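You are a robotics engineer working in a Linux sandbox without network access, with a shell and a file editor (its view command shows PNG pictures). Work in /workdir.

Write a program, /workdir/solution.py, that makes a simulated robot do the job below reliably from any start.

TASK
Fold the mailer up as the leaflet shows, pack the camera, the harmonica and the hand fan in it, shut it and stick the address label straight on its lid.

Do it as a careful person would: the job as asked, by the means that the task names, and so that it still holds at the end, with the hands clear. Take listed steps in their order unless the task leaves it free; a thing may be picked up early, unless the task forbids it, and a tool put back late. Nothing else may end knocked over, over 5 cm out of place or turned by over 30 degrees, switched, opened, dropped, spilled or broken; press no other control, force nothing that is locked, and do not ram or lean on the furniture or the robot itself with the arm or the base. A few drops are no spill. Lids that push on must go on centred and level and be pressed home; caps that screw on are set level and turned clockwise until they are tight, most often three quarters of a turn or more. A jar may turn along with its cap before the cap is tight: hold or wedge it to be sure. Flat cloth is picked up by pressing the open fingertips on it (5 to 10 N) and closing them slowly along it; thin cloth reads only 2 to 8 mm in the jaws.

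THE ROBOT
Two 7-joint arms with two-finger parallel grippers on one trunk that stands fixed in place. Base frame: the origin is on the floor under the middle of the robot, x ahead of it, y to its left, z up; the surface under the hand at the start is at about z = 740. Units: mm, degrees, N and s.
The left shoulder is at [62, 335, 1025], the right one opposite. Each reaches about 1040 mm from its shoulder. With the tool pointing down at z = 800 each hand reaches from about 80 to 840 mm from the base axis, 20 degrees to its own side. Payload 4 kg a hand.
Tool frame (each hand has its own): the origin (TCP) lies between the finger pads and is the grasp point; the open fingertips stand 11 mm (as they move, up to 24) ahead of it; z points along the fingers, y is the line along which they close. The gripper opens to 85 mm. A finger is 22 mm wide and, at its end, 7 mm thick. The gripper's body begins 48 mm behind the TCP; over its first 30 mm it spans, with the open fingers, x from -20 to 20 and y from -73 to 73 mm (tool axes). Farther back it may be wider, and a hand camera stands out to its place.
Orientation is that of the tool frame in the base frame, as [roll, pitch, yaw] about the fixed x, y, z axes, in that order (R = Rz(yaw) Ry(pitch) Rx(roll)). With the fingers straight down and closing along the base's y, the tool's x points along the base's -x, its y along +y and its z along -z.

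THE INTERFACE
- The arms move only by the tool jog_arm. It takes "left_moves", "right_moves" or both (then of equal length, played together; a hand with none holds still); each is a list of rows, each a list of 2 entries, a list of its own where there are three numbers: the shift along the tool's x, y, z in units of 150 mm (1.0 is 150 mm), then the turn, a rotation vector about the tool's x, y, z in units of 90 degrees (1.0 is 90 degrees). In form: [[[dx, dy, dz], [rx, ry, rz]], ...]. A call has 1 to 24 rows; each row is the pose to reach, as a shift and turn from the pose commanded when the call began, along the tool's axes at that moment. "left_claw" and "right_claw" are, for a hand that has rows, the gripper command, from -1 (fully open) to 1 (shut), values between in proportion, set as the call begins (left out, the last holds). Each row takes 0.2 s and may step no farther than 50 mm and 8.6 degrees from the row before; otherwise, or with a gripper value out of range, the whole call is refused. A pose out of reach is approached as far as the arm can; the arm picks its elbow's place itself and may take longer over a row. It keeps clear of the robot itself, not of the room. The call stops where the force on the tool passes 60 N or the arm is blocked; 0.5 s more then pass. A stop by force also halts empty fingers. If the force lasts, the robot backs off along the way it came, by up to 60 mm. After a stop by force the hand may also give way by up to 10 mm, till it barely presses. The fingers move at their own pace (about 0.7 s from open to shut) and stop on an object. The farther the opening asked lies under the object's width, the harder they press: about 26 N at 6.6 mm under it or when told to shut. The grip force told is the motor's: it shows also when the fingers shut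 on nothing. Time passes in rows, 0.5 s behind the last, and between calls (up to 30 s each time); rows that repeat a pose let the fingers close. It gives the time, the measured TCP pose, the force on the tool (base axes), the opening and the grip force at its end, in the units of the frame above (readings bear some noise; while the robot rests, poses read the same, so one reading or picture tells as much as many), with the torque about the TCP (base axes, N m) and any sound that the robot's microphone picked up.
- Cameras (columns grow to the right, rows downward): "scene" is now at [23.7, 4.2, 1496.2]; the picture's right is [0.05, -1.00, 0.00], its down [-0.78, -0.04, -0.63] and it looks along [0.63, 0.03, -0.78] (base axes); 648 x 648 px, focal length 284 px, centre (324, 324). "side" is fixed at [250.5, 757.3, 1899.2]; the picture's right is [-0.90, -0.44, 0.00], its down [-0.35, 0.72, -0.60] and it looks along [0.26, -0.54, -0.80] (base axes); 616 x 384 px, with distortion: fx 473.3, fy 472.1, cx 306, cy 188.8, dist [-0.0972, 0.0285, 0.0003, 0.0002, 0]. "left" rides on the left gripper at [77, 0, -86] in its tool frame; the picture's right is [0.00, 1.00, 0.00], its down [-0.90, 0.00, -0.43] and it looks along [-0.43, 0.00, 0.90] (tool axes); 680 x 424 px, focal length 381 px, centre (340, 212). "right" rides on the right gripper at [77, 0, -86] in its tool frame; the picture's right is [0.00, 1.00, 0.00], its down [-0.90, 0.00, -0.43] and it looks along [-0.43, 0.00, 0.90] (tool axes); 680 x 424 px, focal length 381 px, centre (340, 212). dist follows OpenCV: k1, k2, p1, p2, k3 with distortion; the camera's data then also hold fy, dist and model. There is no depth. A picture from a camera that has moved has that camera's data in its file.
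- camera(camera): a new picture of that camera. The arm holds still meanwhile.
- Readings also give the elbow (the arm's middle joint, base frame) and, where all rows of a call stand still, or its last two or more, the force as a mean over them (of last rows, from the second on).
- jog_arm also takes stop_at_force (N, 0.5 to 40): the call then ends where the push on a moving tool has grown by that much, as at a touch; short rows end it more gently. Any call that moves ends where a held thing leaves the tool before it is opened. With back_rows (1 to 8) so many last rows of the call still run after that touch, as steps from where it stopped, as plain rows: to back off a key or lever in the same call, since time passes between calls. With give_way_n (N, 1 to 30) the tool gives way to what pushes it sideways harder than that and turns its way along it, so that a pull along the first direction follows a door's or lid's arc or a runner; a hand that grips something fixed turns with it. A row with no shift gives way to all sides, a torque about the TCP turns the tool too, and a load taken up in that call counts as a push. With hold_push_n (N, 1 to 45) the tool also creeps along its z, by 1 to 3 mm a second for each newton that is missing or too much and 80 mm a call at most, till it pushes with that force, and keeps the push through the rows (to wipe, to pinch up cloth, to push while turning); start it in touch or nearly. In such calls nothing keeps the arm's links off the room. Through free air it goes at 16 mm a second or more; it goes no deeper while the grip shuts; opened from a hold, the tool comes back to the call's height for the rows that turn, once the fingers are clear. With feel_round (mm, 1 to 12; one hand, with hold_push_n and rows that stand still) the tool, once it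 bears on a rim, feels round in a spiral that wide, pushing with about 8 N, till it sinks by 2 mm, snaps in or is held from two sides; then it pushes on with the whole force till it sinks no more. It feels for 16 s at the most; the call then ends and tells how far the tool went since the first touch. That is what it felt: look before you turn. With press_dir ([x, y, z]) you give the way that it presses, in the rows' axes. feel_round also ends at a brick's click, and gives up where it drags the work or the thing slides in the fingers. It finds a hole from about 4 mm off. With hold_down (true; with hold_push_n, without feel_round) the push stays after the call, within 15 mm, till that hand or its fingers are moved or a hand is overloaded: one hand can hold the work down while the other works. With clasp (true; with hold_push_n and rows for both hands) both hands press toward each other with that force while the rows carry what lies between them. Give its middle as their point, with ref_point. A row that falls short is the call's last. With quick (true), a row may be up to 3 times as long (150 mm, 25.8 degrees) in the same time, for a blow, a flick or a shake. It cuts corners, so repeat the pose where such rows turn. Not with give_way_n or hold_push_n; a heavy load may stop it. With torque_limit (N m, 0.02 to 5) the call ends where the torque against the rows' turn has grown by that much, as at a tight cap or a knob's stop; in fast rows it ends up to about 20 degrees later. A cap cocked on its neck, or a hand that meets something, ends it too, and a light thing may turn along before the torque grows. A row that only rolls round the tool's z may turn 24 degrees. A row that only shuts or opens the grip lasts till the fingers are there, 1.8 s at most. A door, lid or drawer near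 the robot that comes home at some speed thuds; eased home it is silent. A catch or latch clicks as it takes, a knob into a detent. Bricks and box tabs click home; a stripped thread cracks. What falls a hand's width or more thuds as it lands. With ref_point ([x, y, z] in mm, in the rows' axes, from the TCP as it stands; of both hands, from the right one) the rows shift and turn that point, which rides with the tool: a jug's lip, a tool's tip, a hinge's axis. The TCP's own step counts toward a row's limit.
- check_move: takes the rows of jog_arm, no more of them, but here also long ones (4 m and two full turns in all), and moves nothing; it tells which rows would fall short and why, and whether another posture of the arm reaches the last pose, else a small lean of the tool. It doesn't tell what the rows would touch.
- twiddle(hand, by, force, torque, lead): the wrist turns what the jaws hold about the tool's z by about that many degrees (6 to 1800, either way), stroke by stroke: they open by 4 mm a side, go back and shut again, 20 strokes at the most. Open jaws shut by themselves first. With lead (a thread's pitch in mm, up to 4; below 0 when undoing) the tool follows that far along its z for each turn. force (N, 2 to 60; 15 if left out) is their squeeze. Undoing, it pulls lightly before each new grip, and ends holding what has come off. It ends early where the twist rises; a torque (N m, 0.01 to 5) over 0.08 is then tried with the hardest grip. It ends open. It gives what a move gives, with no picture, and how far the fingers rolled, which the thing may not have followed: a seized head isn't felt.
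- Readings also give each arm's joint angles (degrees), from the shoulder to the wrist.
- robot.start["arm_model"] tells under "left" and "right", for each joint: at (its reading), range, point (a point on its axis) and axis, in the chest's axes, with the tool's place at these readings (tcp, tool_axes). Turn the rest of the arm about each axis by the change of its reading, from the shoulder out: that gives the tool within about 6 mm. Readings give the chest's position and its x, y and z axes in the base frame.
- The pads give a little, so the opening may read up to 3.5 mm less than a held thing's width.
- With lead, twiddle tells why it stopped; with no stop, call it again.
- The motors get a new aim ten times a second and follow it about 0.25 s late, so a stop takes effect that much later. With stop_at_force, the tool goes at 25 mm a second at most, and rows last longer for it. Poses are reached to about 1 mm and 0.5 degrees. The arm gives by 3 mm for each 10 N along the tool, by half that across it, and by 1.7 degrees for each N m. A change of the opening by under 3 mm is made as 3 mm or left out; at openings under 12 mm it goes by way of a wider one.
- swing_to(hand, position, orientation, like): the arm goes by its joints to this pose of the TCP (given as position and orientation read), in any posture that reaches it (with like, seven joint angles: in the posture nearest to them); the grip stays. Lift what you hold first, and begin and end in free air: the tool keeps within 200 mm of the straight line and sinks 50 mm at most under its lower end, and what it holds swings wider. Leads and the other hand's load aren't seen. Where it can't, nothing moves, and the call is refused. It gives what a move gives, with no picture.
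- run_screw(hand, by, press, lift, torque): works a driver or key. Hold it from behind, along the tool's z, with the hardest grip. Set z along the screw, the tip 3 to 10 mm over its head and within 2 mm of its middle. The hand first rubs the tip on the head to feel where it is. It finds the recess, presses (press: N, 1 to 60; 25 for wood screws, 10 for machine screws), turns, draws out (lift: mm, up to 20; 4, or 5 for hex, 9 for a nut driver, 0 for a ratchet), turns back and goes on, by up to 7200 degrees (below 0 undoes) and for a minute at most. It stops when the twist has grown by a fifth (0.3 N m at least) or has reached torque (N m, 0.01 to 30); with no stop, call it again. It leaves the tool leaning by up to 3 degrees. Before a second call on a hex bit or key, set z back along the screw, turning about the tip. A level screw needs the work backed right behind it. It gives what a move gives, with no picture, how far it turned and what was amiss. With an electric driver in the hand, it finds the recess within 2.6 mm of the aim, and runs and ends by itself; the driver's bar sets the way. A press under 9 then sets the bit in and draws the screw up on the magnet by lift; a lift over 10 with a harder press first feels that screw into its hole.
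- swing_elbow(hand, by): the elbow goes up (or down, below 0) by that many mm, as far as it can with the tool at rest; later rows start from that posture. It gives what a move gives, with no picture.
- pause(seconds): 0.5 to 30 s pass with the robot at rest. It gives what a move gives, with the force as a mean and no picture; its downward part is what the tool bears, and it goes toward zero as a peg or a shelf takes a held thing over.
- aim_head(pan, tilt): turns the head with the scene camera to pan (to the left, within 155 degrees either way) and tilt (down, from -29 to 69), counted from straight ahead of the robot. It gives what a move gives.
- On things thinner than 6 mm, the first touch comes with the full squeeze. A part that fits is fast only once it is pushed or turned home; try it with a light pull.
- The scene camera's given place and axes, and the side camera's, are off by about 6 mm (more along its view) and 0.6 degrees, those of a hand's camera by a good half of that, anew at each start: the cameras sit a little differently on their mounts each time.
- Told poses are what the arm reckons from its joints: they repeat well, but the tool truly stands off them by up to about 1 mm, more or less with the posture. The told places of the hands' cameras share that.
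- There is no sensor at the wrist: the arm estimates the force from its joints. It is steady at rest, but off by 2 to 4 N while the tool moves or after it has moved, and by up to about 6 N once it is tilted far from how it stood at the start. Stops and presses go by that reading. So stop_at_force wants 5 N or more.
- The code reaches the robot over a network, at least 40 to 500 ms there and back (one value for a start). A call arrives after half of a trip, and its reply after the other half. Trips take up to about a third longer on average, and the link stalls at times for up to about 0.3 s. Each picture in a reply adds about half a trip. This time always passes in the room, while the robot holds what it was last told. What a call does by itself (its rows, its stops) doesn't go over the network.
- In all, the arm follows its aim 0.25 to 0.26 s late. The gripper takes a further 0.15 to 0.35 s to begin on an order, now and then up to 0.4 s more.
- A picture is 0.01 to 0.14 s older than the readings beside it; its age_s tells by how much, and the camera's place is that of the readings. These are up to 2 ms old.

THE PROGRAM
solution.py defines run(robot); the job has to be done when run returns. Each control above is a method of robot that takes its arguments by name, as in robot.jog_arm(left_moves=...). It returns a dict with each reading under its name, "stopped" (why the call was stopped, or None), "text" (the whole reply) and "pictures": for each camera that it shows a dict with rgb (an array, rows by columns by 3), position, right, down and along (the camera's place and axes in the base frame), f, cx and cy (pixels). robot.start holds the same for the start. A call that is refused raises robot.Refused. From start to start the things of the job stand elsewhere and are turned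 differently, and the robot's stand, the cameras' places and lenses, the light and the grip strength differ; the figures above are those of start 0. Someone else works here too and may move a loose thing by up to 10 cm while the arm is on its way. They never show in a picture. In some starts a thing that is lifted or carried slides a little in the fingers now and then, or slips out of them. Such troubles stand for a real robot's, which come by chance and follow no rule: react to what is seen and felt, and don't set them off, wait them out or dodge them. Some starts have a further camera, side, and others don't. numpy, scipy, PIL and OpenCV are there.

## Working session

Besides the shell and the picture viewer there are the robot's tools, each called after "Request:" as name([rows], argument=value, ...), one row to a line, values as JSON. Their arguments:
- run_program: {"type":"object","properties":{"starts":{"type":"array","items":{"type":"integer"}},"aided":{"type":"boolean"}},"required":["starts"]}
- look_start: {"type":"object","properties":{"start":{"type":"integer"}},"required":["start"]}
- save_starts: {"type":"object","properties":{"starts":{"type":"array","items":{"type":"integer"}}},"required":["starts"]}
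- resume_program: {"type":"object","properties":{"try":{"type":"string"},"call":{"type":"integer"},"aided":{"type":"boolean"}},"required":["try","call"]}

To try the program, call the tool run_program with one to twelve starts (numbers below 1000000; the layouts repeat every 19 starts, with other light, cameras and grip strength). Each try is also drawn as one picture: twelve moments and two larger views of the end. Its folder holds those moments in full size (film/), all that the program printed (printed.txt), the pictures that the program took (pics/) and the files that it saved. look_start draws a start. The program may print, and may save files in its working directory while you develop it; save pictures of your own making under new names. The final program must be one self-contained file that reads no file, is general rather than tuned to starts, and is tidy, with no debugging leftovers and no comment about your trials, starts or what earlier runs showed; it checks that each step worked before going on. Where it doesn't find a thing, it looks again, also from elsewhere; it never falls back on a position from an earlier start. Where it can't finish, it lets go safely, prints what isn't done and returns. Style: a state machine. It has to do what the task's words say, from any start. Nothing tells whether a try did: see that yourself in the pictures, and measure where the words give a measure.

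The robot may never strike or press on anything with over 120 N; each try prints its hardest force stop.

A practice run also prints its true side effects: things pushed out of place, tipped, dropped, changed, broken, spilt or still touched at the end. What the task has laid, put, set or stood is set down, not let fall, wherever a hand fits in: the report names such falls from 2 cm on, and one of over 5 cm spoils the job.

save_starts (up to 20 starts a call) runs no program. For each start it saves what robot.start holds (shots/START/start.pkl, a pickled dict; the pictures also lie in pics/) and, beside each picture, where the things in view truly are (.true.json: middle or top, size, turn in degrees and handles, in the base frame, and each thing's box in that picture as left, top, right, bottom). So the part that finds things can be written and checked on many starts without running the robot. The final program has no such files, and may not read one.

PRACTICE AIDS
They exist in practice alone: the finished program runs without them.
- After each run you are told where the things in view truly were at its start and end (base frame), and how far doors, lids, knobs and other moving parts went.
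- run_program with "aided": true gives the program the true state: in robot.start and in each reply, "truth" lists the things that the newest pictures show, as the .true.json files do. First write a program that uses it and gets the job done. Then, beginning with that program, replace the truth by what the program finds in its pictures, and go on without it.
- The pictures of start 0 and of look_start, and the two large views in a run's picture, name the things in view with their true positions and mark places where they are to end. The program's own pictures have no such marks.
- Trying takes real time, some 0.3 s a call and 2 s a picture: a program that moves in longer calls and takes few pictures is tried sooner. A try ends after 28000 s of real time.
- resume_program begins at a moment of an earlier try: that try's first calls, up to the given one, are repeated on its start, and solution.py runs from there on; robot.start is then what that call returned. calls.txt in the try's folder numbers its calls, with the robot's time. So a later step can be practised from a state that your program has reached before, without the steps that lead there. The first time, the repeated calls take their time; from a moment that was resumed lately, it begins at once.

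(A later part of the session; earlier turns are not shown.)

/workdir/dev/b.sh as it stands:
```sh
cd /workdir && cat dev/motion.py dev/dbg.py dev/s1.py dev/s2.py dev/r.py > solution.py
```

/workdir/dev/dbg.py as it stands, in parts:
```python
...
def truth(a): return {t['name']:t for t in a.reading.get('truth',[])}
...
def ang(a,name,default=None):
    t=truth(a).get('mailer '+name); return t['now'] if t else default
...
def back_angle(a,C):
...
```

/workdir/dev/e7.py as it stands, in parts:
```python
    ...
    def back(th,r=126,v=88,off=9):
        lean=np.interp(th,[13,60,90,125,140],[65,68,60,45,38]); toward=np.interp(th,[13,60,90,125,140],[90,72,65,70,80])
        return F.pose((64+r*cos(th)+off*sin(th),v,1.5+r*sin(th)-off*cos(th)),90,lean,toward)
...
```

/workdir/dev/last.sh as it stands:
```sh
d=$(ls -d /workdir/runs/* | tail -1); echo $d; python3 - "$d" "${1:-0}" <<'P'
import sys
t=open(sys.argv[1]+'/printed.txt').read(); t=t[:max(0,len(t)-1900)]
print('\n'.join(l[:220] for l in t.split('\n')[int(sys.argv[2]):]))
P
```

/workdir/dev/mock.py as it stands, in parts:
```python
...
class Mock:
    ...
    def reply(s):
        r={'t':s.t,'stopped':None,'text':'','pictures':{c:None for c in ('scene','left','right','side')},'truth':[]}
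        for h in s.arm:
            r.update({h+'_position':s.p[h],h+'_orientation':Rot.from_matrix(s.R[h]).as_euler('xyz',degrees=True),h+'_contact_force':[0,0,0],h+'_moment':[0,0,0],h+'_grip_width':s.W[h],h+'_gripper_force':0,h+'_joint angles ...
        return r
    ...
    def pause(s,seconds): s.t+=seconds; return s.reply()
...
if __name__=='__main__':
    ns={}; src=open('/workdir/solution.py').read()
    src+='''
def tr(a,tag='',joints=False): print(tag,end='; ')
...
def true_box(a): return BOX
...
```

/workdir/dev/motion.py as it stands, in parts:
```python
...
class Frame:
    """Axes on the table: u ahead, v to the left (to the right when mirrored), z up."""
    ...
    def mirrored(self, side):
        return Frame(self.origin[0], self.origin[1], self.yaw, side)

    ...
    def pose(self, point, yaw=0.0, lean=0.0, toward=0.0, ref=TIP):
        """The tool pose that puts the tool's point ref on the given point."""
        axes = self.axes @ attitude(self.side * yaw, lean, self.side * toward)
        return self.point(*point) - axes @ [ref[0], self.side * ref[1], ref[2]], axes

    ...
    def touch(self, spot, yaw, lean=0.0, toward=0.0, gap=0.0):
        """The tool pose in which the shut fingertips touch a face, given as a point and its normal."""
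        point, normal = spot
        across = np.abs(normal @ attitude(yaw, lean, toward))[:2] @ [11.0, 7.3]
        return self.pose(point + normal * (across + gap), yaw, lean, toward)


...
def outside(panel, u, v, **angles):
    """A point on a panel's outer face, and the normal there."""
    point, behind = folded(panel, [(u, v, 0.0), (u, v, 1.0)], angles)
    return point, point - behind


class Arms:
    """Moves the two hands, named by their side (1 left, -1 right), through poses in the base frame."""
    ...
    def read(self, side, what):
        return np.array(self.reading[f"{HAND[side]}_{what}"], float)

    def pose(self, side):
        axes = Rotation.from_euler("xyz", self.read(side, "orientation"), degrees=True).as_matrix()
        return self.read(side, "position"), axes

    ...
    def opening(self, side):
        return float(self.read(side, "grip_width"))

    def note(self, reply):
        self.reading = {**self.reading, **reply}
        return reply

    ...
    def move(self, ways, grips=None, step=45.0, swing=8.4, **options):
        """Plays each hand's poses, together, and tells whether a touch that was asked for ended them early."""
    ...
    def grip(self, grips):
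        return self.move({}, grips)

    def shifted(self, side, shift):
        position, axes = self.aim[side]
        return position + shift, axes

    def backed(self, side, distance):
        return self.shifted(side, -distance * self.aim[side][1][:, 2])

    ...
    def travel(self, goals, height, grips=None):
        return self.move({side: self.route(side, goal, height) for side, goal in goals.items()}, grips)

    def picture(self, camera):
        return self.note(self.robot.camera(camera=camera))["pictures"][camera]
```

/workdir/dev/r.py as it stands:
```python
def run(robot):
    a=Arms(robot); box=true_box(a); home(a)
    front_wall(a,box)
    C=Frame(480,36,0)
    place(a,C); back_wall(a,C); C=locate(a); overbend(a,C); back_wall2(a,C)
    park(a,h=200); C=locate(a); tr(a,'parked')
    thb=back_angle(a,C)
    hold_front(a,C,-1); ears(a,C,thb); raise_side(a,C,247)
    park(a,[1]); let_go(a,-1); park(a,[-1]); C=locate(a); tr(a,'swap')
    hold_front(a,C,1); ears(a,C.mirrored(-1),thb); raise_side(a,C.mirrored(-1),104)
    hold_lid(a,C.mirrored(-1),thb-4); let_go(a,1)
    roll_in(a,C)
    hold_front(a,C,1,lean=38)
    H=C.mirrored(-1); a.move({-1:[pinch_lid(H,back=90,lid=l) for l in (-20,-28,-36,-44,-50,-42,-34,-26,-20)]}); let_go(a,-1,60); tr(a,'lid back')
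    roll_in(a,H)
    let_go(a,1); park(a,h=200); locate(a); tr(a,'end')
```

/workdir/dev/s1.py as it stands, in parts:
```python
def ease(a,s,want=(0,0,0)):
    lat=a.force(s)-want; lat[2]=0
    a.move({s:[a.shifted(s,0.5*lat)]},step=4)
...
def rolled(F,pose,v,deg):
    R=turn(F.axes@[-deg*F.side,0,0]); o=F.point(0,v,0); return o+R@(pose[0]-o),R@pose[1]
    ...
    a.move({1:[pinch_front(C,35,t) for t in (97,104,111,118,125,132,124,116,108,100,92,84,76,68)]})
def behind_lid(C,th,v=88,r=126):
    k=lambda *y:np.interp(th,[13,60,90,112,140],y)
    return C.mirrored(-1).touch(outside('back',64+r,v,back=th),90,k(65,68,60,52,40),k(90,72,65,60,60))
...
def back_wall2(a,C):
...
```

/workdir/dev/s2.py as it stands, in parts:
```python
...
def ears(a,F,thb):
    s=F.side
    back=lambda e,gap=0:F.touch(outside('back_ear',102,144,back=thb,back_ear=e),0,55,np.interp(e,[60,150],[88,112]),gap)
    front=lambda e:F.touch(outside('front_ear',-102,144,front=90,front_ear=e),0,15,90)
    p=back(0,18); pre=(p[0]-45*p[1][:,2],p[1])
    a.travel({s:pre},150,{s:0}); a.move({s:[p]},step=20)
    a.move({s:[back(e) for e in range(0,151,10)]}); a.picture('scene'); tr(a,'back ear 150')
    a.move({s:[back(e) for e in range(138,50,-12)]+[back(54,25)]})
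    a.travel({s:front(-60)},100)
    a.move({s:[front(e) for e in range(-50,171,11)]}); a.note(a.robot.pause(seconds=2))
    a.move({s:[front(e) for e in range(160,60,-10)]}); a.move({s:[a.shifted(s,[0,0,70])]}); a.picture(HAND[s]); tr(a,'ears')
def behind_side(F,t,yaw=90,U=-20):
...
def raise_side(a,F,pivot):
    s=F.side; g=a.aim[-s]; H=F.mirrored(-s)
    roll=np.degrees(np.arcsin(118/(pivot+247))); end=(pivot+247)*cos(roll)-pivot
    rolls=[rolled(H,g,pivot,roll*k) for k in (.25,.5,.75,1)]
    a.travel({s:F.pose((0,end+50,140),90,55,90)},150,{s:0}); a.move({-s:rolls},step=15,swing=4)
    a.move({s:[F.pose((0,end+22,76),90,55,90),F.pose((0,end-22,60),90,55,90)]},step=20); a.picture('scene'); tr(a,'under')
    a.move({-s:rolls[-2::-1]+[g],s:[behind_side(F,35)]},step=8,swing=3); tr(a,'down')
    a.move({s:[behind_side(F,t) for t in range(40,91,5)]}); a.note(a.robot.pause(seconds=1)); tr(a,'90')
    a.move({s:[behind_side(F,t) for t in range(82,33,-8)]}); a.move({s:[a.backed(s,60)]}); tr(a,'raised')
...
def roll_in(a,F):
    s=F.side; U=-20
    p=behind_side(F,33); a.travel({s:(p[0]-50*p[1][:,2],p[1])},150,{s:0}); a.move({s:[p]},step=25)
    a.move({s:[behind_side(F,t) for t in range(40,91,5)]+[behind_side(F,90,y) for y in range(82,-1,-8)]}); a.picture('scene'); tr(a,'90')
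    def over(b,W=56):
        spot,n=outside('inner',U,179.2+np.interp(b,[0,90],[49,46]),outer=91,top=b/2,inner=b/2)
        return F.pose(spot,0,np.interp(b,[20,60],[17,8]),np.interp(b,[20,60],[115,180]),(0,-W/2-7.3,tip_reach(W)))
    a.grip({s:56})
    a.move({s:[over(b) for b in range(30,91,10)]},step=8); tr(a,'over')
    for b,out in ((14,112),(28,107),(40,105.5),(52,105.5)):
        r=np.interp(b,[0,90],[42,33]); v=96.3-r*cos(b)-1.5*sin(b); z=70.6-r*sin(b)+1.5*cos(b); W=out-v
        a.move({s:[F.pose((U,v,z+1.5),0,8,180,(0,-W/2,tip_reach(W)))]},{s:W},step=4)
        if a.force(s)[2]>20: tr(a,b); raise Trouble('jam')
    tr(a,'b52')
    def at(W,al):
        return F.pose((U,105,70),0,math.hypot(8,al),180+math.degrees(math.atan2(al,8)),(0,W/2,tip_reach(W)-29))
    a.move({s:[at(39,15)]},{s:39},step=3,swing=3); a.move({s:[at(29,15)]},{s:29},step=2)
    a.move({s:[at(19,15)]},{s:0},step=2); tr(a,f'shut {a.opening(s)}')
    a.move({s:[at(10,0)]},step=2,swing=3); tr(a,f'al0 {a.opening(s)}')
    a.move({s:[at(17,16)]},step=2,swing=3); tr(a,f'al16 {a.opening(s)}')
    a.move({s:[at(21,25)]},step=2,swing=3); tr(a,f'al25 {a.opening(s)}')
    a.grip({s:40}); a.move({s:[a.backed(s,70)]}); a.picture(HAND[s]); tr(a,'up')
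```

```bash
cd /workdir && sh dev/last.sh 0 | head -22; sed -n '20,32p' runs/036_start18/calls.txt | tr '\n' ';'
```

```text
/workdir/runs/036_start18
pinched t26 M[481,45,741]y-3t0 fwall=88 FL[1,0,1] FR[4,-1,28] right OFF 19mm 1deg
3.2
held t57 M[481,40,741]y1t0 Rwing=11 bwall=7 fwall=63 lid=2 FL[-1,0,23] FR[-2,-4,-1]
88 t60 M[481,40,741]y1t0 fwall=63 FL[-1,0,23] FR[0,-2,3]
off t63 M[481,40,741]y1t0 Rwing=18 fwall=63 FL[-1,1,24] FR[-1,-2,0]
pre t71 M[481,40,741]y1t0 fwall=63 FL[-1,0,23] FR[-1,0,1]
142 t74 Lfear=-4 M[481,40,741]y1t0 Rfear=-4 fwall=137 FL[-1,0,23] FR[-8,1,4]
held t80 Lfear=-78 M[481,40,741]y1t0 Rfear=-78 fwall=161 FL[0,0,23] FR[-9,-5,17]
rel t84 Lfear=-42 M[481,40,741]y1t0 Rfear=-42 fwall=92 FL[-1,0,24] FR[0,-1,-1]
held2 t97 Lfear=-42 M[480,41,742]y1t0 Rfear=-42 fwall=91 FL[-2,0,28] FR[-1,-2,0]
20 t102 Lfear=-42 M[489,49,742]y5t0 Rwing=77 FL[-9,10,28] FR[-2,-2,-2]
100 t105 Lfear=-42 M[492,48,742]y6t0 Rfear=-42 FL[-7,9,27] FR[0,-1,2]
146 t113 Lfear=-42 M[492,48,742]y6t0 Rfear=-42 fwall=91 FL[-7,8,27] FR[0,-2,0]
done t117 Lfear=-42 M[492,48,742]y6t0 Rwing=35 FL[-7,9,28] FR[-1,-1,0]
parked t123 Lfear=-42 M[492,47,742]y6t0 Rfear=-42 FL[0,0,-2] FR[0,1,1]
back ear 150 t141 Lfear=-42 M[493,47,742]y6t0 Rfear=-42 fwall=90 FL[-2,3,-2] FR[0,0,1]
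ears t157 Lfear=95 M[493,47,742]y6t0 Rfear=-42 fwall=90 FL[0,0,-2] FR[0,-2,0]
under t165 Lfear=95 M[492,41,793]y6t15 Rfear=-42 Rout=4 Rtop=2 fwall=84 FL[-2,2,1] FR[0,-2,0]
down t168 Lfear=95 Lin=6 Lout=30 Ltop=6 M[493,46,742]y6t0 Rfear=-42 fwall=90 FL[-2,2,0] FR[0,0,2]
90 t172 Lfear=95 Lin=4 Lout=85 Ltop=5 M[492,46,741]y6t0 Rfear=-42 fwall=90 FL[-1,3,-3] FR[-1,0,2]
raised t176 Lfear=95 Lout=42 M[492,46,741]y6t0 Rfear=-42 fwall=90 FL[-2,0,0] FR[-1,-1,2]
20 45.4 s jog_arm;21 46.9 s jog_arm;22 48.3 s jog_arm;23 49.4 s jog_arm;24 53.7 s jog_arm;25 56.2 s jog_arm;26 57.3 s jog_arm;27 57.5 s camera;28 60.2 s jog_arm;29 63.1 s jog_arm;30 63.3 s camera;31 67.7 s jog_arm;32 71.4 s jog_arm;
```

```bash
cd /workdir && python3 - <<'P'
s=open('dev/s1.py').read()
i=s.index('def behind_lid')
s=s[:i]+'''def behind_lid(C,th,v=84):
    k=lambda *y:np.interp(th,[17,40,60,90,112,140],y)
    return C.mirrored(-1).touch(outside('back',64+k(130,130,126,120,120,120),v,back=th),90,k(74,76,72,60,52,40),k(90,82,72,65,60,60))
def press(a,s,at):
    a.travel({s:at(40)},100,{s:0}); a.move({s:[at(15),at(-8)]},step=6); ease(a,s)
def unpress(a,s):
    a.move({s:[a.shifted(s,[0,0,25])]},step=12); a.move({s:[a.backed(s,50)]})
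def locate(a):
    for k in range(3):
        a.picture('scene')
        if 'mailer' in truth(a): return true_box(a)
def back_wall(a,C):
    g=a.aim[1]; back=lambda th,v=84:behind_lid(C,th,v)
    rolls=[rolled(C,g,247,r) for r in (5,10,14)]
    a.move({1:rolls},step=15)
    a.travel({-1:back(17,v=180)},120,{-1:0})
    a.move({-1:[back(17)]},step=20); tr(a,'under')
    a.move({1:rolls[-2::-1]+[g]},step=12); tr(a,'lowered')
    a.grip({1:40}); a.move({1:[a.backed(1,55)]})
    press(a,1,lambda z:C.pose((-25,10,z),0,36,97)); C=locate(a); tr(a,'held')
    a.move({-1:[back(t) for t in range(24,105,8)]}); tr(a,'104')
    a.move({-1:[back(t) for t in range(98,25,-8)]}); tr(a,'relaxed')
    unpress(a,1); press(a,1,lambda z:C.pose((-5,182,z),0,35,90)); C=locate(a); tr(a,'held2')
    a.move({-1:[back(t) for t in range(32,105,8)]}); tr(a,'104')
    a.move({-1:[back(t) for t in range(110,147,6)]}); a.note(a.robot.pause(seconds=5)); tr(a,'146')
    a.move({-1:[back(t) for t in range(140,54,-5)]+[back(52,v=200)]}); tr(a,'done')
    unpress(a,1)
def overbend(a,C):
    press(a,1,lambda z:C.pose((28,0,z),0,40,95)); C=locate(a); F=C.mirrored(-1)
    push=lambda t,r=57:F.touch(outside('front',-64-r,35,front=t),270,np.interp(t,[70,150],[20,15]),180)
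    a.travel({-1:F.pose((-90,190,130),180,10,120)},130); a.travel({-1:push(50,62)},130)
    a.move({-1:[push(t) for t in range(62,143,8)]})
    a.move({-1:[push(t) for t in range(145,175,3)]}); a.note(a.robot.pause(seconds=2)); tr(a,'held')
    a.move({-1:[push(t) for t in range(166,75,-6)]+[push(76,110)]}); tr(a,'rel')
    unpress(a,1); a.travel({-1:F.pose((-40,260,150),120,30,90)},150)
'''
open('dev/s1.py','w').write(s)
s=open('dev/r.py').read()
s=s.replace("C=locate(a); overbend(a,C); back_wall2(a,C)","C=locate(a); overbend(a,C)").replace("(-20,-28,-36,-44,-50,-42,-34,-26,-20)","(-20,-27,-34,-41,-34,-26,-20)").replace("thb=back_angle(a,C)\n","thb=back_angle(a,C); assert thb>55\n").replace("Frame(480,36,0)","Frame(470,36,0)")
open('dev/r.py','w').write(s)
P
sh dev/b.sh; python3 dev/mock.py 470,36,0
```

```text
   !! {'right body low': 0}
   !! {'right body low': 0}
pinched; 0.0
   !! {'left wrist straight': 1}
under;    !! {'left wrist straight': 1}
lowered;    !! {'left wrist straight': 0, 'left body low': 7}
   !! {'left wrist straight': 0, 'left body low': 7}
held; 104; relaxed;    !! {'left wrist straight': 2}
held2; 104; 146; done;    !! {'left body low': 5}
   !! {'left body low': 5}
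   !! {'hands': 18}
held;    !! {'hands': 18}
rel; parked; back ear 150;    !! {'left wrist straight': 7}
ears; under; down; 90; raised; swap;    !! {'right wrist straight': 1}
back ear 150;    !! {'right wrist straight': 6}
ears; under; down; 90; raised; lid up 0.0; pressed 3; 90; over; b52; shut 0.0; al0 0.0; al16 0.0; al25 0.0; up; lid back; 90; over; b52; shut 0.0; al0 0.0; al16 0.0;    !! {'hands': 20}
al25 0.0;    !! {'hands': 20}
up; end; t 281.6999999999998
```

Request:
run_program(starts=[18], aided=true)

```text
start 18: the program crashed; ended at 62 s after 28 calls; force stops 1, the hardest at 60 N; side effects: return box is still touched; return box right dust is still touched; picture: runs/037_start18/film.png
truly, at the start (base frame, mm): mailer middle [478.0, 45.0, 741.0], turned -92.0 degrees; camera middle [452.0, -350.0, 750.0], turned 123.0 degrees; mailer inside top [482.0, 45.0, 743.0], turned -92.0 degrees; harmonica middle [566.0, -276.0, 749.0], turned -61.0 degrees; hand fan middle [787.0, -295.0, 748.0], turned 117.0 degrees; address label middle [469.0, 398.0, 815.0], turned -85.0 degrees; mailer left wall top middle [485.0, 220.0, 741.0], turned to 0.0 degrees (shut 90.0, open 0.0); mailer left outer wall middle [484.0, 183.0, 741.0], turned to 0.0 degrees (shut 90.0, open 0.0); mailer left inner wall middle [487.0, 258.0, 741.0], turned to 0.0 degrees (shut 90.0, open 0.0); mailer right inner wall middle [470.0, -168.0, 741.0], turned to 0.0 degrees (shut 90.0, open 0.0); mailer left back ear middle [580.0, 170.0, 741.0], turned to 0.0 degrees (shut 90.0, open 0.0); mailer right wall top middle [471.0, -131.0, 741.0], turned to 0.0 degrees (shut 90.0, open 0.0); mailer left front ear middle [386.0, 177.0, 741.0], turned to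 -0.0 degrees (shut 90.0, open 0.0); label feeder middle [507.0, 401.0, 777.0], turned -85.0 degrees; mailer right outer wall middle [473.0, -93.0, 741.0], turned to 0.0 degrees (shut 90.0, open 0.0); mailer back wall middle [577.0, 41.0, 741.0], turned to -0.0 degrees (shut 90.0, open 0.0)
truly, at the end (base frame, mm): mailer middle [476.0, 48.0, 741.0], turned -84.0 degrees; camera middle [452.0, -350.0, 750.0], turned 123.0 degrees; mailer inside top [480.0, 49.0, 743.0], turned -84.0 degrees; harmonica middle [566.0, -276.0, 749.0], turned -61.0 degrees; hand fan middle [787.0, -295.0, 748.0], turned 117.0 degrees; address label middle [469.0, 398.0, 815.0], turned -85.0 degrees; mailer right lid wing middle [522.0, -65.0, 871.0], turned to 15.8 degrees (shut 90.0, open 0.0); mailer front wall middle [391.0, 40.0, 768.0], turned to 51.4 degrees (shut 90.0, open 0.0); mailer back wall middle [533.0, 54.0, 776.0], turned to 100.4 degrees (shut 90.0, open 0.0); mailer right back ear middle [546.0, -74.0, 774.0], turned to 0.1 degrees (shut 90.0, open 0.0); mailer lid middle [518.0, 52.0, 871.0], turned to -2.4 degrees (shut 90.0, open 0.0); mailer left front ear middle [379.0, 168.0, 768.0], turned to 1.1 degrees (shut 90.0, open 0.0); mailer left outer wall middle [462.0, 186.0, 742.0], turned to 0.2 degrees (shut 90.0, open 0.0); mailer left back ear middle [521.0, 182.0, 774.0], turned to -1.4 degrees (shut 90.0, open 0.0); mailer tuck flap middle [505.0, 51.0, 964.0], turned to -0.1 degrees (shut 90.0, open 0.0); mailer right outer wall middle [489.0, -89.0, 742.0], turned to 0.2 degrees (shut 90.0, open 0.0)
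truly, parts that move: mailer left wall top turns from 90 (shut) to 0 (open) degrees: 0 at the start, 0 to 2.1 on the way, 1.1 at the end; mailer left outer wall turns from 90 (shut) to 0 (open) degrees: 0 at the start, 0 to 1.9 on the way, 0.2 at the end; mailer left inner wall turns from 90 (shut) to 0 (open) degrees: 0 at the start, 0 to 1.8 on the way, 1.8 at the end; mailer right inner wall turns from 90 (shut) to 0 (open) degrees: 0 at the start, 0 to 0 on the way, -0 at the end; mailer left back ear turns from 90 (shut) to 0 (open) degrees: 0 at the start, -1.4 to 0.2 on the way, -1.4 at the end; mailer right wall top turns from 90 (shut) to 0 (open) degrees: 0 at the start, 0 to 0 on the way, -0 at the end; mailer left front ear turns from 90 (shut) to 0 (open) degrees: -0 at the start, -0 to 1.1 on the way, 1.1 at the end; mailer right outer wall turns from 90 (shut) to 0 (open) degrees: 0 at the start, -0.1 to 0.3 on the way, 0.2 at the end
pinched t26 M[480,45,741]y-3t0 fwall=89 FL[0,2,0] FR[3,0,26] right OFF 19mm 1deg
3.2
under t46 Lout=2 Ltop=2 M[470,44,795]y0t14 fwall=63 FL[0,1,-2] FR[-1,-4,0]
lowered t48 M[472,40,755]y2t12 Rwing=4 fwall=79 FL[0,4,4] FR[-3,-5,-1]
held t59 M[474,42,742]y2t0 Rwing=21 bwall=15 fwall=62 lid=5 FL[-1,1,26] FR[-1,-5,-3]
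Traceback (most recent call last):
  File "solution.py", line 397, in run
    place(a,C); back_wall(a,C); C=locate(a); overbend(a,C)
                ~~~~~~~~~^^^^^
  File "solution.py", line 316, in back_wall
    a.move({-1:[back(t) for t in range(24,105,8)]}); tr(a,'104')
    ~~~~~~^^^^^^^^^^^^^^^^^^^^^^^^^^^^^^^^^^^^^^^^^
  File "solution.py", line 170, in move
    raise Trouble(stopped)
<run_path>.Trouble: stopped in row 11 (left hand): the force on the tool passed its limit at 60 N (the readings are from after the stop); the commanded pose is now the measured one
```

```bash
cd /workdir && python3 -c "
import cv2
im=cv2.imread('runs/037_start18/film.png'); cv2.imwrite('v/b.png',im[600:,:])"; ls runs/037_start18/film | tail -4
```

```text
08_50s.png
09_55s.png
10_59s.png
11_62s.png
```

View /workdir/v/b.png

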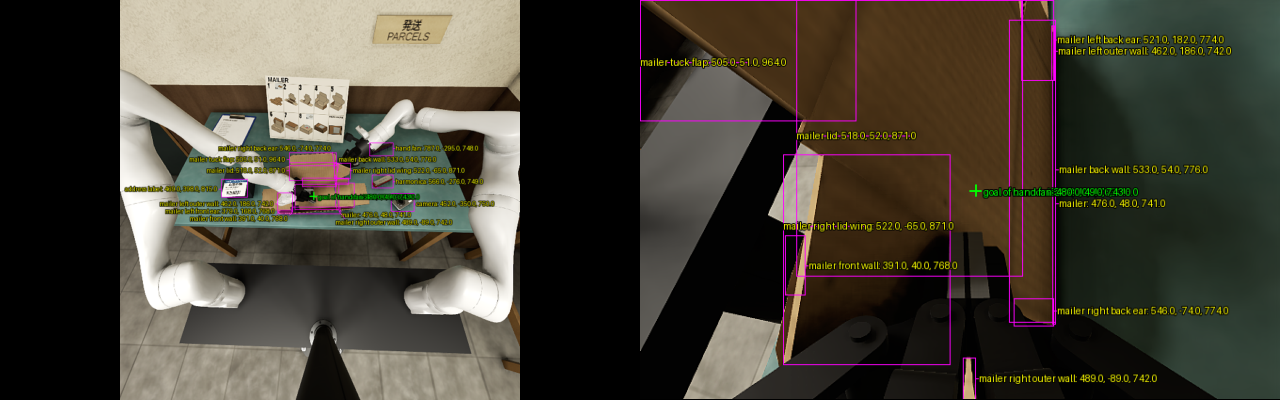

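```bash
cd /workdir && cat >> dev/dbg.py <<'E'
import json
LOG=open('log.jsonl','w') if 'MOCK' not in globals() else None
_note=Arms.note
def _logged(self,reply):
    r=_note(self,reply)
    if LOG:
        LOG.write(json.dumps({k:v for k,v in reply.items() if k not in('pictures','text','arm_model')},default=lambda o:o.tolist())+'\n'); LOG.flush()
    return r
Arms.note=_logged
E
sed -i "s/ns={}; src/ns={'MOCK':1}; src/" dev/mock.py
sed -i 's/C.pose((-25,10,z),0,36,97)/C.pose((-10,20,z),0,22,140)/' dev/s1.py; sh dev/b.sh; python3 dev/mock.py 470,36,0 | head -12
```

```text
   !! {'right body low': 0}
   !! {'right body low': 0}
pinched; 0.0
   !! {'left wrist straight': 1}
under;    !! {'left wrist straight': 1}
lowered;    !! {'left wrist straight': 6}
   !! {'left wrist straight': 1}
held; 104; relaxed;    !! {'left wrist straight': 4}
   !! {'left wrist straight': 4}
held2; 104; 146; done;    !! {'left body low': 5}
   !! {'left body low': 5}
   !! {'hands': 18}
```

Request:
run_program(starts=[18], aided=true)

```text
start 18: the program ran to its end; ended at 343 s after 170 calls; force stops 0; side effects: none; picture: runs/038_start18/film.png
truly, at the start (base frame, mm): mailer middle [478.0, 45.0, 741.0], turned -92.0 degrees; camera middle [452.0, -350.0, 750.0], turned 123.0 degrees; mailer inside top [482.0, 45.0, 743.0], turned -92.0 degrees; harmonica middle [566.0, -276.0, 749.0], turned -61.0 degrees; hand fan middle [787.0, -295.0, 748.0], turned 117.0 degrees; address label middle [469.0, 398.0, 815.0], turned -85.0 degrees; mailer left wall top middle [485.0, 220.0, 741.0], turned to 0.0 degrees (shut 90.0, open 0.0); mailer left outer wall middle [484.0, 183.0, 741.0], turned to 0.0 degrees (shut 90.0, open 0.0); mailer left inner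 wall middle [487.0, 258.0, 741.0], turned to 0.0 degrees (shut 90.0, open 0.0); mailer right inner wall middle [470.0, -168.0, 741.0], turned to 0.0 degrees (shut 90.0, open 0.0); mailer left back ear middle [580.0, 170.0, 741.0], turned to 0.0 degrees (shut 90.0, open 0.0); mailer right wall top middle [471.0, -131.0, 741.0], turned to 0.0 degrees (shut 90.0, open 0.0); mailer left front ear middle [386.0, 177.0, 741.0], turned to -0.0 degrees (shut 90.0, open 0.0); label feeder middle [507.0, 401.0, 777.0], turned -85.0 degrees; mailer right outer wall middle [473.0, -93.0, 741.0], turned to 0.0 degrees (shut 90.0, open 0.0); mailer back wall middle [577.0, 41.0, 741.0], turned to -0.0 degrees (shut 90.0, open 0.0)
truly, at the end (base frame, mm): mailer middle [473.0, 50.0, 741.0], turned -82.0 degrees; camera middle [452.0, -350.0, 750.0], turned 123.0 degrees; mailer inside top [477.0, 51.0, 743.0], turned -82.0 degrees; harmonica middle [566.0, -276.0, 749.0], turned -61.0 degrees; hand fan middle [787.0, -295.0, 748.0], turned 117.0 degrees; address label middle [468.0, 401.0, 815.0], turned -88.0 degrees; label feeder middle [505.0, 402.0, 777.0], turned -88.0 degrees; mailer left inner wall middle [444.0, 256.0, 762.0], turned to -0.5 degrees (shut 90.0, open 0.0); mailer left lid wing middle [570.0, 183.0, 864.0], turned to 1.1 degrees (shut 90.0, open 0.0); mailer left wall top middle [449.0, 224.0, 744.0], turned to 28.3 degrees (shut 90.0, open 0.0); mailer left back ear middle [529.0, 188.0, 773.0], turned to -0.0 degrees (shut 90.0, open 0.0); mailer left outer wall middle [454.0, 187.0, 742.0], turned to 0.6 degrees (shut 90.0, open 0.0); mailer left front ear middle [424.0, 148.0, 775.0], turned to 82.0 degrees (shut 90.0, open 0.0); mailer right inner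 wall middle [502.0, -161.0, 744.0], turned to 0.6 degrees (shut 90.0, open 0.0); mailer tuck flap middle [628.0, 72.0, 946.0], turned to -1.2 degrees (shut 90.0, open 0.0); mailer lid middle [586.0, 66.0, 863.0], turned to -7.9 degrees (shut 90.0, open 0.0)
truly, parts that move: mailer left wall top turns from 90 (shut) to 0 (open) degrees: 0 at the start, -0.9 to 43.8 on the way, 28.3 at the end; mailer left outer wall turns from 90 (shut) to 0 (open) degrees: 0 at the start, -2.6 to 2 on the way, 0.6 at the end; mailer left inner wall turns from 90 (shut) to 0 (open) degrees: 0 at the start, -0.5 to 11.9 on the way, -0.5 at the end; mailer right inner wall turns from 90 (shut) to 0 (open) degrees: 0 at the start, -0.1 to 16.1 on the way, 0.6 at the end; mailer left back ear turns from 90 (shut) to 0 (open) degrees: 0 at the start, -7.8 to 9.1 on the way, -0 at the end; mailer right wall top turns from 90 (shut) to 0 (open) degrees: 0 at the start, 0 to 18.8 on the way, 3.1 at the end; mailer left front ear turns from 90 (shut) to 0 (open) degrees: -0 at the start, -78.4 to 167.8 on the way, 82 at the end; mailer right outer wall turns from 90 (shut) to 0 (open) degrees: 0 at the start, -0.2 to 5.6 on the way, 0.2 at the end
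FL[-3,6,-4] FR[2,-7,2]
down t234 Lfear=94 Ltop=28 M[474,51,742]y8t0 Rbear=72 Rfear=95 Rtop=3 bwall=67 fwall=90 FL[-1,4,2] FR[-2,-3,2]
90 t238 Lfear=94 Ltop=28 M[473,51,742]y8t0 Rbear=72 Rfear=95 Rtop=3 Rwing=8 bwall=67 fwall=90 FL[0,3,1] FR[-1,-2,1]
raised t242 Lfear=94 Ltop=28 M[473,51,742]y8t0 Rfear=95 Rtop=3 bwall=67 fwall=90 FL[0,3,1] FR[-1,-2,2]
lid up 3.2 t250 Lfear=94 Ltop=28 M[472,51,742]y8t0 Rbear=72 Rwing=3 bwall=86 fwall=91 lid=-8 FL[-3,4,0] FR[3,-2,1]
pressed 3 t253 Lfear=94 Ltop=28 M[472,51,742]y8t0 Rbear=72 Rwing=3 bwall=86 fwall=90 lid=-9 FL[-3,4,0] FR[3,-2,12]
90 t265 Lfear=94 Ltop=28 M[471,51,742]y8t0 Rbear=72 Rwing=3 lid=-9 FL[-2,0,-1] FR[2,-2,13]
over t270 Lfear=94 Ltop=28 M[471,51,742]y8t0 Rwing=3 bwall=86 fwall=90 lid=-9 FL[-2,2,0] FR[2,-2,12]
b52 t276 Lfear=94 Ltop=28 M[471,51,742]y8t0 Rwing=3 bwall=86 fwall=90 lid=-9 FL[-2,0,0] FR[2,-1,12]
shut 8.8 t280 Lfear=88 Ltop=28 M[470,50,742]y8t0 Rwing=3 fwall=91 lid=-8 FL[-2,2,-1] FR[2,-4,12]
al0 2.8 t282 Lfear=90 Ltop=28 M[470,51,743]y8t1 Rwing=3 fwall=90 lid=-8 FL[1,-2,-1] FR[2,-4,11]
al16 8.4 t284 Lfear=85 Ltop=28 M[470,50,742]y8t0 Rwing=3 fwall=92 lid=-8 FL[-2,4,1] FR[1,-4,12]
al25 12.0 t285 Lfear=84 Ltop=28 M[470,50,742]y9t0 Rwing=3 fwall=92 lid=-8 FL[-3,4,4] FR[2,-4,13]
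up t288 Lfear=82 M[469,51,742]y8t0 Rbear=72 Rwing=3 bwall=84 fwall=92 lid=-7 FL[-2,1,-1] FR[2,-2,12]
lid back t301 Lfear=82 Ltop=28 M[473,51,742]y8t0 Rfear=95 Rwing=6 bwall=76 fwall=90 FL[-3,2,-2] FR[-1,-2,1]
90 t312 Lfear=82 Ltop=28 M[473,50,742]y8t0 Rbear=72 Rfear=95 Rtop=3 Rwing=6 bwall=73 fwall=90 FL[-4,1,-1] FR[1,-1,0]
over t317 Lfear=82 Ltop=28 M[473,50,742]y8t0 Rbear=72 Rfear=95 Rtop=3 Rwing=6 bwall=73 fwall=90 FL[-4,2,-1] FR[0,1,1]
b52 t323 Lfear=82 Ltop=28 M[473,50,742]y8t0 Rbear=72 Rfear=95 Rtop=3 Rwing=6 bwall=73 fwall=90 FL[-4,2,-1] FR[-2,-1,1]
shut 8.8 t328 Lfear=82 Ltop=28 M[473,51,742]y8t0 Rbear=72 Rfear=88 Rtop=3 Rwing=6 bwall=72 fwall=90 FL[-4,4,-1] FR[0,-2,1]
al0 2.8 t329 Lfear=82 Ltop=28 M[473,50,742]y8t0 Rbear=72 Rfear=90 Rtop=3 Rwing=6 bwall=72 fwall=90 FL[-4,2,0] FR[0,-1,-1]
al16 8.8 t331 Lfear=82 Ltop=28 M[473,50,743]y8t1 Rbear=72 Rfear=89 Rtop=3 Rwing=6 bwall=72 fwall=90 FL[-2,3,0] FR[-1,-2,3]
al25 12.7 t333 Lfear=82 Ltop=28 M[473,51,742]y8t0 Rbear=72 Rfear=86 Rtop=3 Rwing=6 bwall=72 fwall=90 FL[-2,4,-1] FR[1,-2,5]
up t336 Lfear=82 Ltop=28 M[473,50,742]y8t0 Rbear=72 Rfear=86 Rwing=6 bwall=71 fwall=90 FL[-1,2,-1] FR[0,0,-1]
end t342 Lfear=82 Ltop=28 M[473,50,741]y8t0 lid=-8 FL[0,-1,-2] FR[-1,0,1]
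```

```bash
cd /workdir && sh dev/last.sh 2 | cut -c1-150; python3 - <<'P'
import json
L=[json.loads(l) for l in open('/workdir/runs/038_start18/log.jsonl')]
for i,r in enumerate(L):
    if 22<i<48: print(i+1,r['t'],[int(x) for x in r['left_joint angles']],[int(x) for x in r['left_elbow']],[round(x) for x in r['left_contact_force']])
P
```

```text
/workdir/runs/038_start18
under t47 Lout=2 Ltop=2 M[471,44,794]y0t14 fwall=63 FL[0,1,-1] FR[0,-4,1]
lowered t49 M[471,40,755]y2t12 Rwing=4 fwall=79 FL[1,5,4] FR[-1,-6,0]
held t59 M[474,41,741]y2t0 Rwing=21 bwall=15 fwall=62 lid=5 FL[-1,1,26] FR[-2,-5,-2]
104 t62 M[479,47,741]y8t0 Rwing=11 bwall=107 fwall=62 lid=5 FL[2,6,23] FR[1,-2,2]
relaxed t66 M[479,47,741]y8t0 Rwing=8 bwall=44 fwall=62 FL[2,6,24] FR[-1,-3,2]
held2 t74 M[475,46,742]y8t0 Rwing=8 bwall=43 FL[-1,0,25] FR[-2,-4,0]
104 t77 Lin=3 Lout=2 Ltop=3 M[475,47,763]y8t8 Rwing=11 FL[0,-1,26] FR[0,-2,1]
146 t85 Lbear=-8 M[475,46,742]y8t0 Rbear=-8 Rwing=8 lid=11 FL[0,0,25] FR[1,1,4]
done t90 M[475,46,742]y8t0 Rwing=8 FL[0,0,25] FR[0,-3,1]
held t115 Lfear=-78 M[474,48,741]y8t0 Rfear=-78 bwall=77 fwall=161 FL[-1,1,24] FR[-10,-5,17]
rel t119 Lfear=-42 M[474,48,741]y8t0 Rfear=-42 bwall=77 fwall=92 FL[-1,1,24] FR[-1,0,0]
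parked t130 Lfear=-42 M[472,49,741]y8t0 FL[-1,0,0] FR[0,1,0]
back ear 150 t146 Lbear=7 Lout=-3 Ltop=2 Lwing=14 M[465,47,743]y11t1 Rfear=-42 Rwing=8 bwall=119 fwall=91 lid=-13 FL[-1,11,6] FR[-6,-10,7]
ears t163 Lfear=94 M[472,49,742]y8t0 Rfear=-42 bwall=74 fwall=90 FL[0,-1,-1] FR[0,-1,1]
under t170 M[472,43,793]y8t16 Rfear=-42 Rout=2 Rtop=5 bwall=73 fwall=83 FL[-3,2,-1] FR[0,-2,1]
down t173 Lfear=94 Lin=12 Lout=2 Ltop=44 M[473,53,752]y8t4 Rfear=-42 Rout=2 bwall=73 fwall=92 FL[-3,3,-1] FR[0,-1,7]
90 t178 Lfear=94 Ltop=29 M[473,52,746]y8t2 Rfear=-42 Rout=2 fwall=90 FL[-1,1,0] FR[-1,-1,6]
raised t181 Lfear=94 Ltop=29 M[473,51,746]y8t2 Rfear=-42 Rout=2 bwall=72 fwall=90 FL[-2,0,-1] FR[-1,0,6]
swap t190 Lfear=94 Ltop=28 M[473,51,741]y8t0 lid=-2 FL[-1,0,-1] FR[-2,1,1]
back ear 150 t206 Lfear=94 M[473,51,742]y8t0 Rbear=140 Rfear=-42 Rwing=8 bwall=67 fwall=90 lid=-2 FL[-1,2,-1] FR[-2,-4,0]
ears t223 Lfear=94 Ltop=28 M[473,51,742]y8t0 Rbear=72 Rfear=95 Rwing=8 fwall=90 FL[-2,1,0] FR[0,0,2]
under t231 Lfear=94 Ltop=28 M[467,73,748]y8t6 Rbear=72 Rfear=95 Rin=16 Rout=6 Rtop=19 fwall=84 FL[-3,6,-4] FR[2,-7,2]
down t234 Lfear=94 Ltop=28 M[474,51,742]y8t0 Rbear=72 Rfear=95 Rtop=3 bwall=67 fwall=90 FL[-1,4,2] FR[-2,-3,2]
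90 t238 Lfear=94 Ltop=28 M[473,51,742]y8t0 Rbear=72 Rfear=95 Rtop=3 Rwing=8 bwall=67 fwall=90 FL[0,3,1] FR[-1,-2,1]
raised t242 Lfear=94 Ltop=28 M[473,51,742]y8t0 Rfear=95 Rtop=3 bwall=67 fwall=90 FL[0,3,1] FR[-1,-2,2]
lid up 3.2 t250 Lfear=94 Ltop=28 M[472,51,742]y8t0 Rbear=72 Rwing=3 bwall=86 fwall=91 lid=-8 FL[-3,4,0] FR[3,-2,1]
pressed 3 t253 Lfear=94 Ltop=28 M[472,51,742]y8t0 Rbear=72 Rwing=3 bwall=86 fwall=90 lid=-9 FL[-3,4,0] FR[3,-2,12]
90 t265 Lfear=94 
24 55.8 [22, 34, -12, 122, 59, 4, 89] [279, 243, 1373] [-1, 2, -1]
25 58.3 [37, 38, 7, 123, 56, -9, 89] [272, 172, 1352] [-1, 5, 27]
26 59.2 [37, 38, 8, 124, 56, -10, 90] [273, 171, 1352] [-1, 1, 26]Traceback (most recent call last):
  File "<stdin>", line 4, in <module>
KeyError: 't'
```

```bash
cd /workdir && python3 - <<'P'
import json
L=[json.loads(l) for l in open('/workdir/runs/038_start18/log.jsonl')]
I=lambda v:str([round(x) for x in v]).replace(' ','')
for i,r in enumerate(L):
    if 't' in r and 24<i<30: print(i+1,r['t'],I(r['left_joint angles']),I(r['left_position']),I(r['left_orientation']),I(r['left_contact_force']))
print([(i+1,h[0],round(r[h+'_joint angles'][5])) for i,r in enumerate(L) if 't' in r for h in('left','right') if r[h+'_joint angles'][5]<12])
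P
```

```text
26 59.2 [38,39,8,124,56,-10,90] [456,62,768] [-164,17,-178] [-1,1,26]
28 62.4 [38,39,9,124,56,-10,90] [459,66,768] [-165,18,-177] [2,6,23]
29 65.9 [38,39,9,124,56,-10,90] [459,66,768] [-165,18,-177] [2,6,24]
30 67.1 [32,37,1,123,60,-4,88] [452,64,779] [-165,17,-178] [-2,2,-2]
[(17, 'l', 7), (18, 'l', -4), (19, 'l', -4), (20, 'l', -4), (21, 'l', 7), (22, 'l', 8), (24, 'l', 5), (25, 'l', -9), (26, 'l', -10), (28, 'l', -10), (29, 'l', -10), (30, 'l', -4), (31, 'l', 9), (43, 'l', 7), (44, 'l', 1), (45, 'l', 0), (47, 'l', 0), (48, 'l', 0), (49, 'l', 0), (50, 'l', 0), (51, 'l', 0), (52, 'l', 0), (53, 'l', 3), (54, 'l', 11), (55, 'l', 11), (64, 'l', -26), (103, 'l', 8), (104, 'l', 8), (141, 'l', 7), (142, 'l', 1), (143, 'l', 1), (144, 'l', 1), (145, 'l', 1), (146, 'l', 0), (147, 'l', 0), (148, 'l', 0), (149, 'l', 0), (150, 'l', 0), (152, 'l', 0), (153, 'l', 0), (154, 'l', 0), (155, 'l', 0), (156, 'l', 0), (157, 'l', 0), (158, 'l', 0), (159, 'l', 0), (160, 'l', 0), (161, 'l', 1), (162, 'l', 0), (163, 'l', 1), (164, 'l', 0), (165, 'l', 0), (167, 'l', 0)]
```

```bash
cd /workdir && sed -i 's/def behind_lid(C,th,v=84)/def behind_lid(C,th,v=99)/; s/back=lambda th,v=84:/back=lambda th,v=99:/; s/range(110,147,6)/range(110,141,6)/; s/range(140,54,-5)\]+\[back(52,v=200)/range(134,49,-6)]+[back(48,v=200)/; s/pause(seconds=5)/pause(seconds=2)/' dev/s1.py && sed -i "s/outside('back_ear',102,144,back=thb,back_ear=e)/outside('back_ear',100,144,back=thb-np.interp(e,[0,40],[0,6]),back_ear=e)/" dev/s2.py && python3 - <<'P'
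s=open('/workdir/dev/s2.py').read()
s=s.replace("tr(a,'back ear 150')","tr(a,'back ear 150'); assert ang(a,'left back ear' if s>0 else 'right back ear',120)>100")
s=s.replace("; tr(a,'ears')","").replace("; tr(a,'down')","").replace("; tr(a,'over')","").replace("; tr(a,f'al0 {a.opening(s)}')","").replace("    tr(a,'b52')\n","")
open('/workdir/dev/s2.py','w').write(s)
P
sh dev/b.sh; python3 dev/mock.py 470,36,0 | tail -1
```

```text
up; end; t 278.09999999999985
```

Request:
run_program(starts=[18], aided=true)

```text
start 18: the program crashed; ended at 320 s after 159 calls; force stops 0; side effects: return box front is still touched; return box right side is still touched; return box right inner is still touched; return box left inner is still touched; picture: runs/039_start18/film.png
truly, at the start (base frame, mm): mailer middle [478.0, 45.0, 741.0], turned -92.0 degrees; camera middle [452.0, -350.0, 750.0], turned 123.0 degrees; mailer inside top [482.0, 45.0, 743.0], turned -92.0 degrees; harmonica middle [566.0, -276.0, 749.0], turned -61.0 degrees; hand fan middle [787.0, -295.0, 748.0], turned 117.0 degrees; address label middle [469.0, 398.0, 815.0], turned -85.0 degrees; mailer left wall top middle [485.0, 220.0, 741.0], turned to 0.0 degrees (shut 90.0, open 0.0); mailer left outer wall middle [484.0, 183.0, 741.0], turned to 0.0 degrees (shut 90.0, open 0.0); mailer left inner wall middle [487.0, 258.0, 741.0], turned to 0.0 degrees (shut 90.0, open 0.0); mailer right inner wall middle [470.0, -168.0, 741.0], turned to 0.0 degrees (shut 90.0, open 0.0); mailer left back ear middle [580.0, 170.0, 741.0], turned to 0.0 degrees (shut 90.0, open 0.0); mailer right wall top middle [471.0, -131.0, 741.0], turned to 0.0 degrees (shut 90.0, open 0.0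); mailer left front ear middle [386.0, 177.0, 741.0], turned to -0.0 degrees (shut 90.0, open 0.0); label feeder middle [507.0, 401.0, 777.0], turned -85.0 degrees; mailer right outer wall middle [473.0, -93.0, 741.0], turned to 0.0 degrees (shut 90.0, open 0.0); mailer back wall middle [577.0, 41.0, 741.0], turned to -0.0 degrees (shut 90.0, open 0.0)
truly, at the end (base frame, mm): mailer middle [468.0, 45.0, 741.0], turned -87.0 degrees; camera middle [452.0, -350.0, 750.0], turned 123.0 degrees; mailer inside top [472.0, 45.0, 743.0], turned -87.0 degrees; harmonica middle [566.0, -276.0, 749.0], turned -61.0 degrees; hand fan middle [787.0, -295.0, 748.0], turned 117.0 degrees; address label middle [469.0, 398.0, 815.0], turned -86.0 degrees; mailer right wall top middle [474.0, -57.0, 814.0], turned to 8.9 degrees (shut 90.0, open 0.0); mailer right inner wall middle [472.0, -24.0, 807.0], turned to 98.0 degrees (shut 90.0, open 0.0); mailer right front ear middle [438.0, -53.0, 775.0], turned to 97.1 degrees (shut 90.0, open 0.0); mailer left front ear middle [428.0, 143.0, 775.0], turned to 89.8 degrees (shut 90.0, open 0.0); mailer right outer wall middle [474.0, -58.0, 776.0], turned to 90.5 degrees (shut 90.0, open 0.0); mailer front wall middle [404.0, 42.0, 776.0], turned to 89.8 degrees (shut 90.0, open 0.0); mailer right back ear middle [526.0, -52.0, 784.0], turned to 91.1 degrees (shut 90.0, open 0.0); mailer left inner wall middle [462.0, 177.0, 812.0], turned to 69.4 degrees (shut 90.0, open 0.0); mailer left outer wall middle [462.0, 175.0, 763.0], turned to 38.8 degrees (shut 90.0, open 0.0); mailer left wall top middle [460.0, 203.0, 788.0], turned to 34.7 degrees (shut 90.0, open 0.0)
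truly, parts that move: mailer left wall top turns from 90 (shut) to 0 (open) degrees: 0 at the start, -0.9 to 70.2 on the way, 34.7 at the end; mailer left outer wall turns from 90 (shut) to 0 (open) degrees: 0 at the start, 0 to 90.4 on the way, 38.8 at the end; mailer left inner wall turns from 90 (shut) to 0 (open) degrees: 0 at the start, 0 to 120.8 on the way, 69.4 at the end; mailer right inner wall turns from 90 (shut) to 0 (open) degrees: 0 at the start, 0 to 98 on the way, 98 at the end; mailer left back ear turns from 90 (shut) to 0 (open) degrees: 0 at the start, -1.4 to 139.6 on the way, 71.7 at the end; mailer right wall top turns from 90 (shut) to 0 (open) degrees: 0 at the start, 0 to 32.5 on the way, 8.9 at the end; mailer left front ear turns from 90 (shut) to 0 (open) degrees: -0 at the start, -78.7 to 168.6 on the way, 89.8 at the end; mailer right outer wall turns from 90 (shut) to 0 (open) degrees: 0 at the start, 0 to 90.5 on the way, 90.5 at the end
92]y3t16 Rfear=-42 Rout=2 Rtop=5 fwall=82 FL[-2,1,1] FR[-1,-1,1]
90 t176 Lbear=87 Lfear=95 Lin=5 Lout=85 Ltop=6 M[469,43,742]y3t0 Rfear=-42 fwall=90 FL[-1,3,-1] FR[-1,-3,0]
raised t180 Lfear=95 M[469,43,742]y3t0 Rfear=-42 bwall=60 fwall=90 FL[-1,1,0] FR[-1,-2,3]
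swap t188 Lbear=72 Lfear=95 Lout=42 M[469,44,741]y3t0 Rwing=8 FL[2,0,0] FR[-1,1,2]
back ear 150 t205 Lbear=72 Lfear=95 Lout=40 M[470,44,742]y3t0 Rbear=141 Rwing=8 bwall=59 fwall=90 FL[-1,0,0] FR[0,-5,1]
under t230 Lbear=71 Lfear=94 Lout=40 M[469,50,776]y3t19 Rfear=95 fwall=90 FL[-2,0,0] FR[0,-3,0]
90 t237 Lbear=71 Lfear=94 Lout=40 M[469,44,742]y3t0 Rbear=87 Rfear=95 Rin=5 Rout=86 Rtop=5 fwall=90 FL[-2,4,2] FR[0,-3,1]
raised t240 Lbear=71 Lfear=94 Lout=40 M[469,43,742]y3t0 Rfear=95 bwall=61 fwall=90 FL[-1,1,4] FR[-1,-4,2]
lid up 3.2 t249 Lbear=76 Lfear=94 Lout=35 M[466,43,742]y3t0 Rwing=2 bwall=83 fwall=90 lid=-5 FL[-3,2,0] FR[4,-4,1]
pressed 3 t252 Lbear=76 Lfear=94 Lout=35 M[466,43,741]y3t0 Rwing=2 bwall=83 fwall=90 lid=-6 FL[-3,1,0] FR[4,-4,10]
90 t263 Lbear=89 Lfear=94 Lin=4 Lout=86 Ltop=4 M[458,43,742]y4t0 Rbear=73 Rwing=2 lid=-3 FL[-2,2,-1] FR[1,-4,9]
shut 18.8 t278 Lbear=90 Lfear=90 Lin=115 Lout=90 Ltop=60 M[458,44,742]y3t0 Rwing=2 fwall=91 lid=-5 FL[0,0,2] FR[1,-2,9]
al16 15.5 t282 Lbear=90 Lfear=90 Lin=119 Lout=90 Ltop=61 M[458,44,742]y3t0 Rwing=2 fwall=91 lid=-6 FL[-1,2,2] FR[-1,-2,8]
al25 19.6 t284 Lbear=90 Lfear=90 Lin=119 Lout=90 Ltop=61 M[458,44,741]y3t0 Rwing=2 fwall=91 lid=-7 FL[-2,1,5] FR[0,-2,8]
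up t287 Lbear=78 Lfear=90 Lin=70 Lout=51 Ltop=36 M[456,44,742]y3t0 Rwing=2 fwall=91 lid=-2 FL[-1,0,-2] FR[1,0,8]
lid back t300 Lbear=72 Lfear=90 Lin=70 Lout=39 Ltop=35 M[467,45,742]y3t0 Rfear=95 Rwing=5 bwall=69 fwall=90 FL[-4,1,8] FR[0,-2,1]
90 t310 Lfear=90 Lin=69 Lout=39 Ltop=35 M[468,45,742]y3t0 Rbear=88 Rfear=95 Rin=4 Rout=86 Rtop=4 fwall=90 FL[-3,0,6] FR[-1,-1,0]
40 t320 Lfear=90 Lin=69 Lout=39 Ltop=35 M[468,45,741]y3t0 Rbear=91 Rfear=97 Rin=98 Rout=90 Rtop=9 fwall=90 FL[-2,1,5] FR[-5,-1,29]
Traceback (most recent call last):
  File "solution.py", line 415, in run
    roll_in(a,H)
    ~~~~~~~^^^^^
  File "solution.py", line 392, in roll_in
    if a.force(s)[2]>20: tr(a,b); raise Trouble('jam')
                                  ^^^^^^^^^^^^^^^^^^^^
<run_path>.Trouble: jam
```

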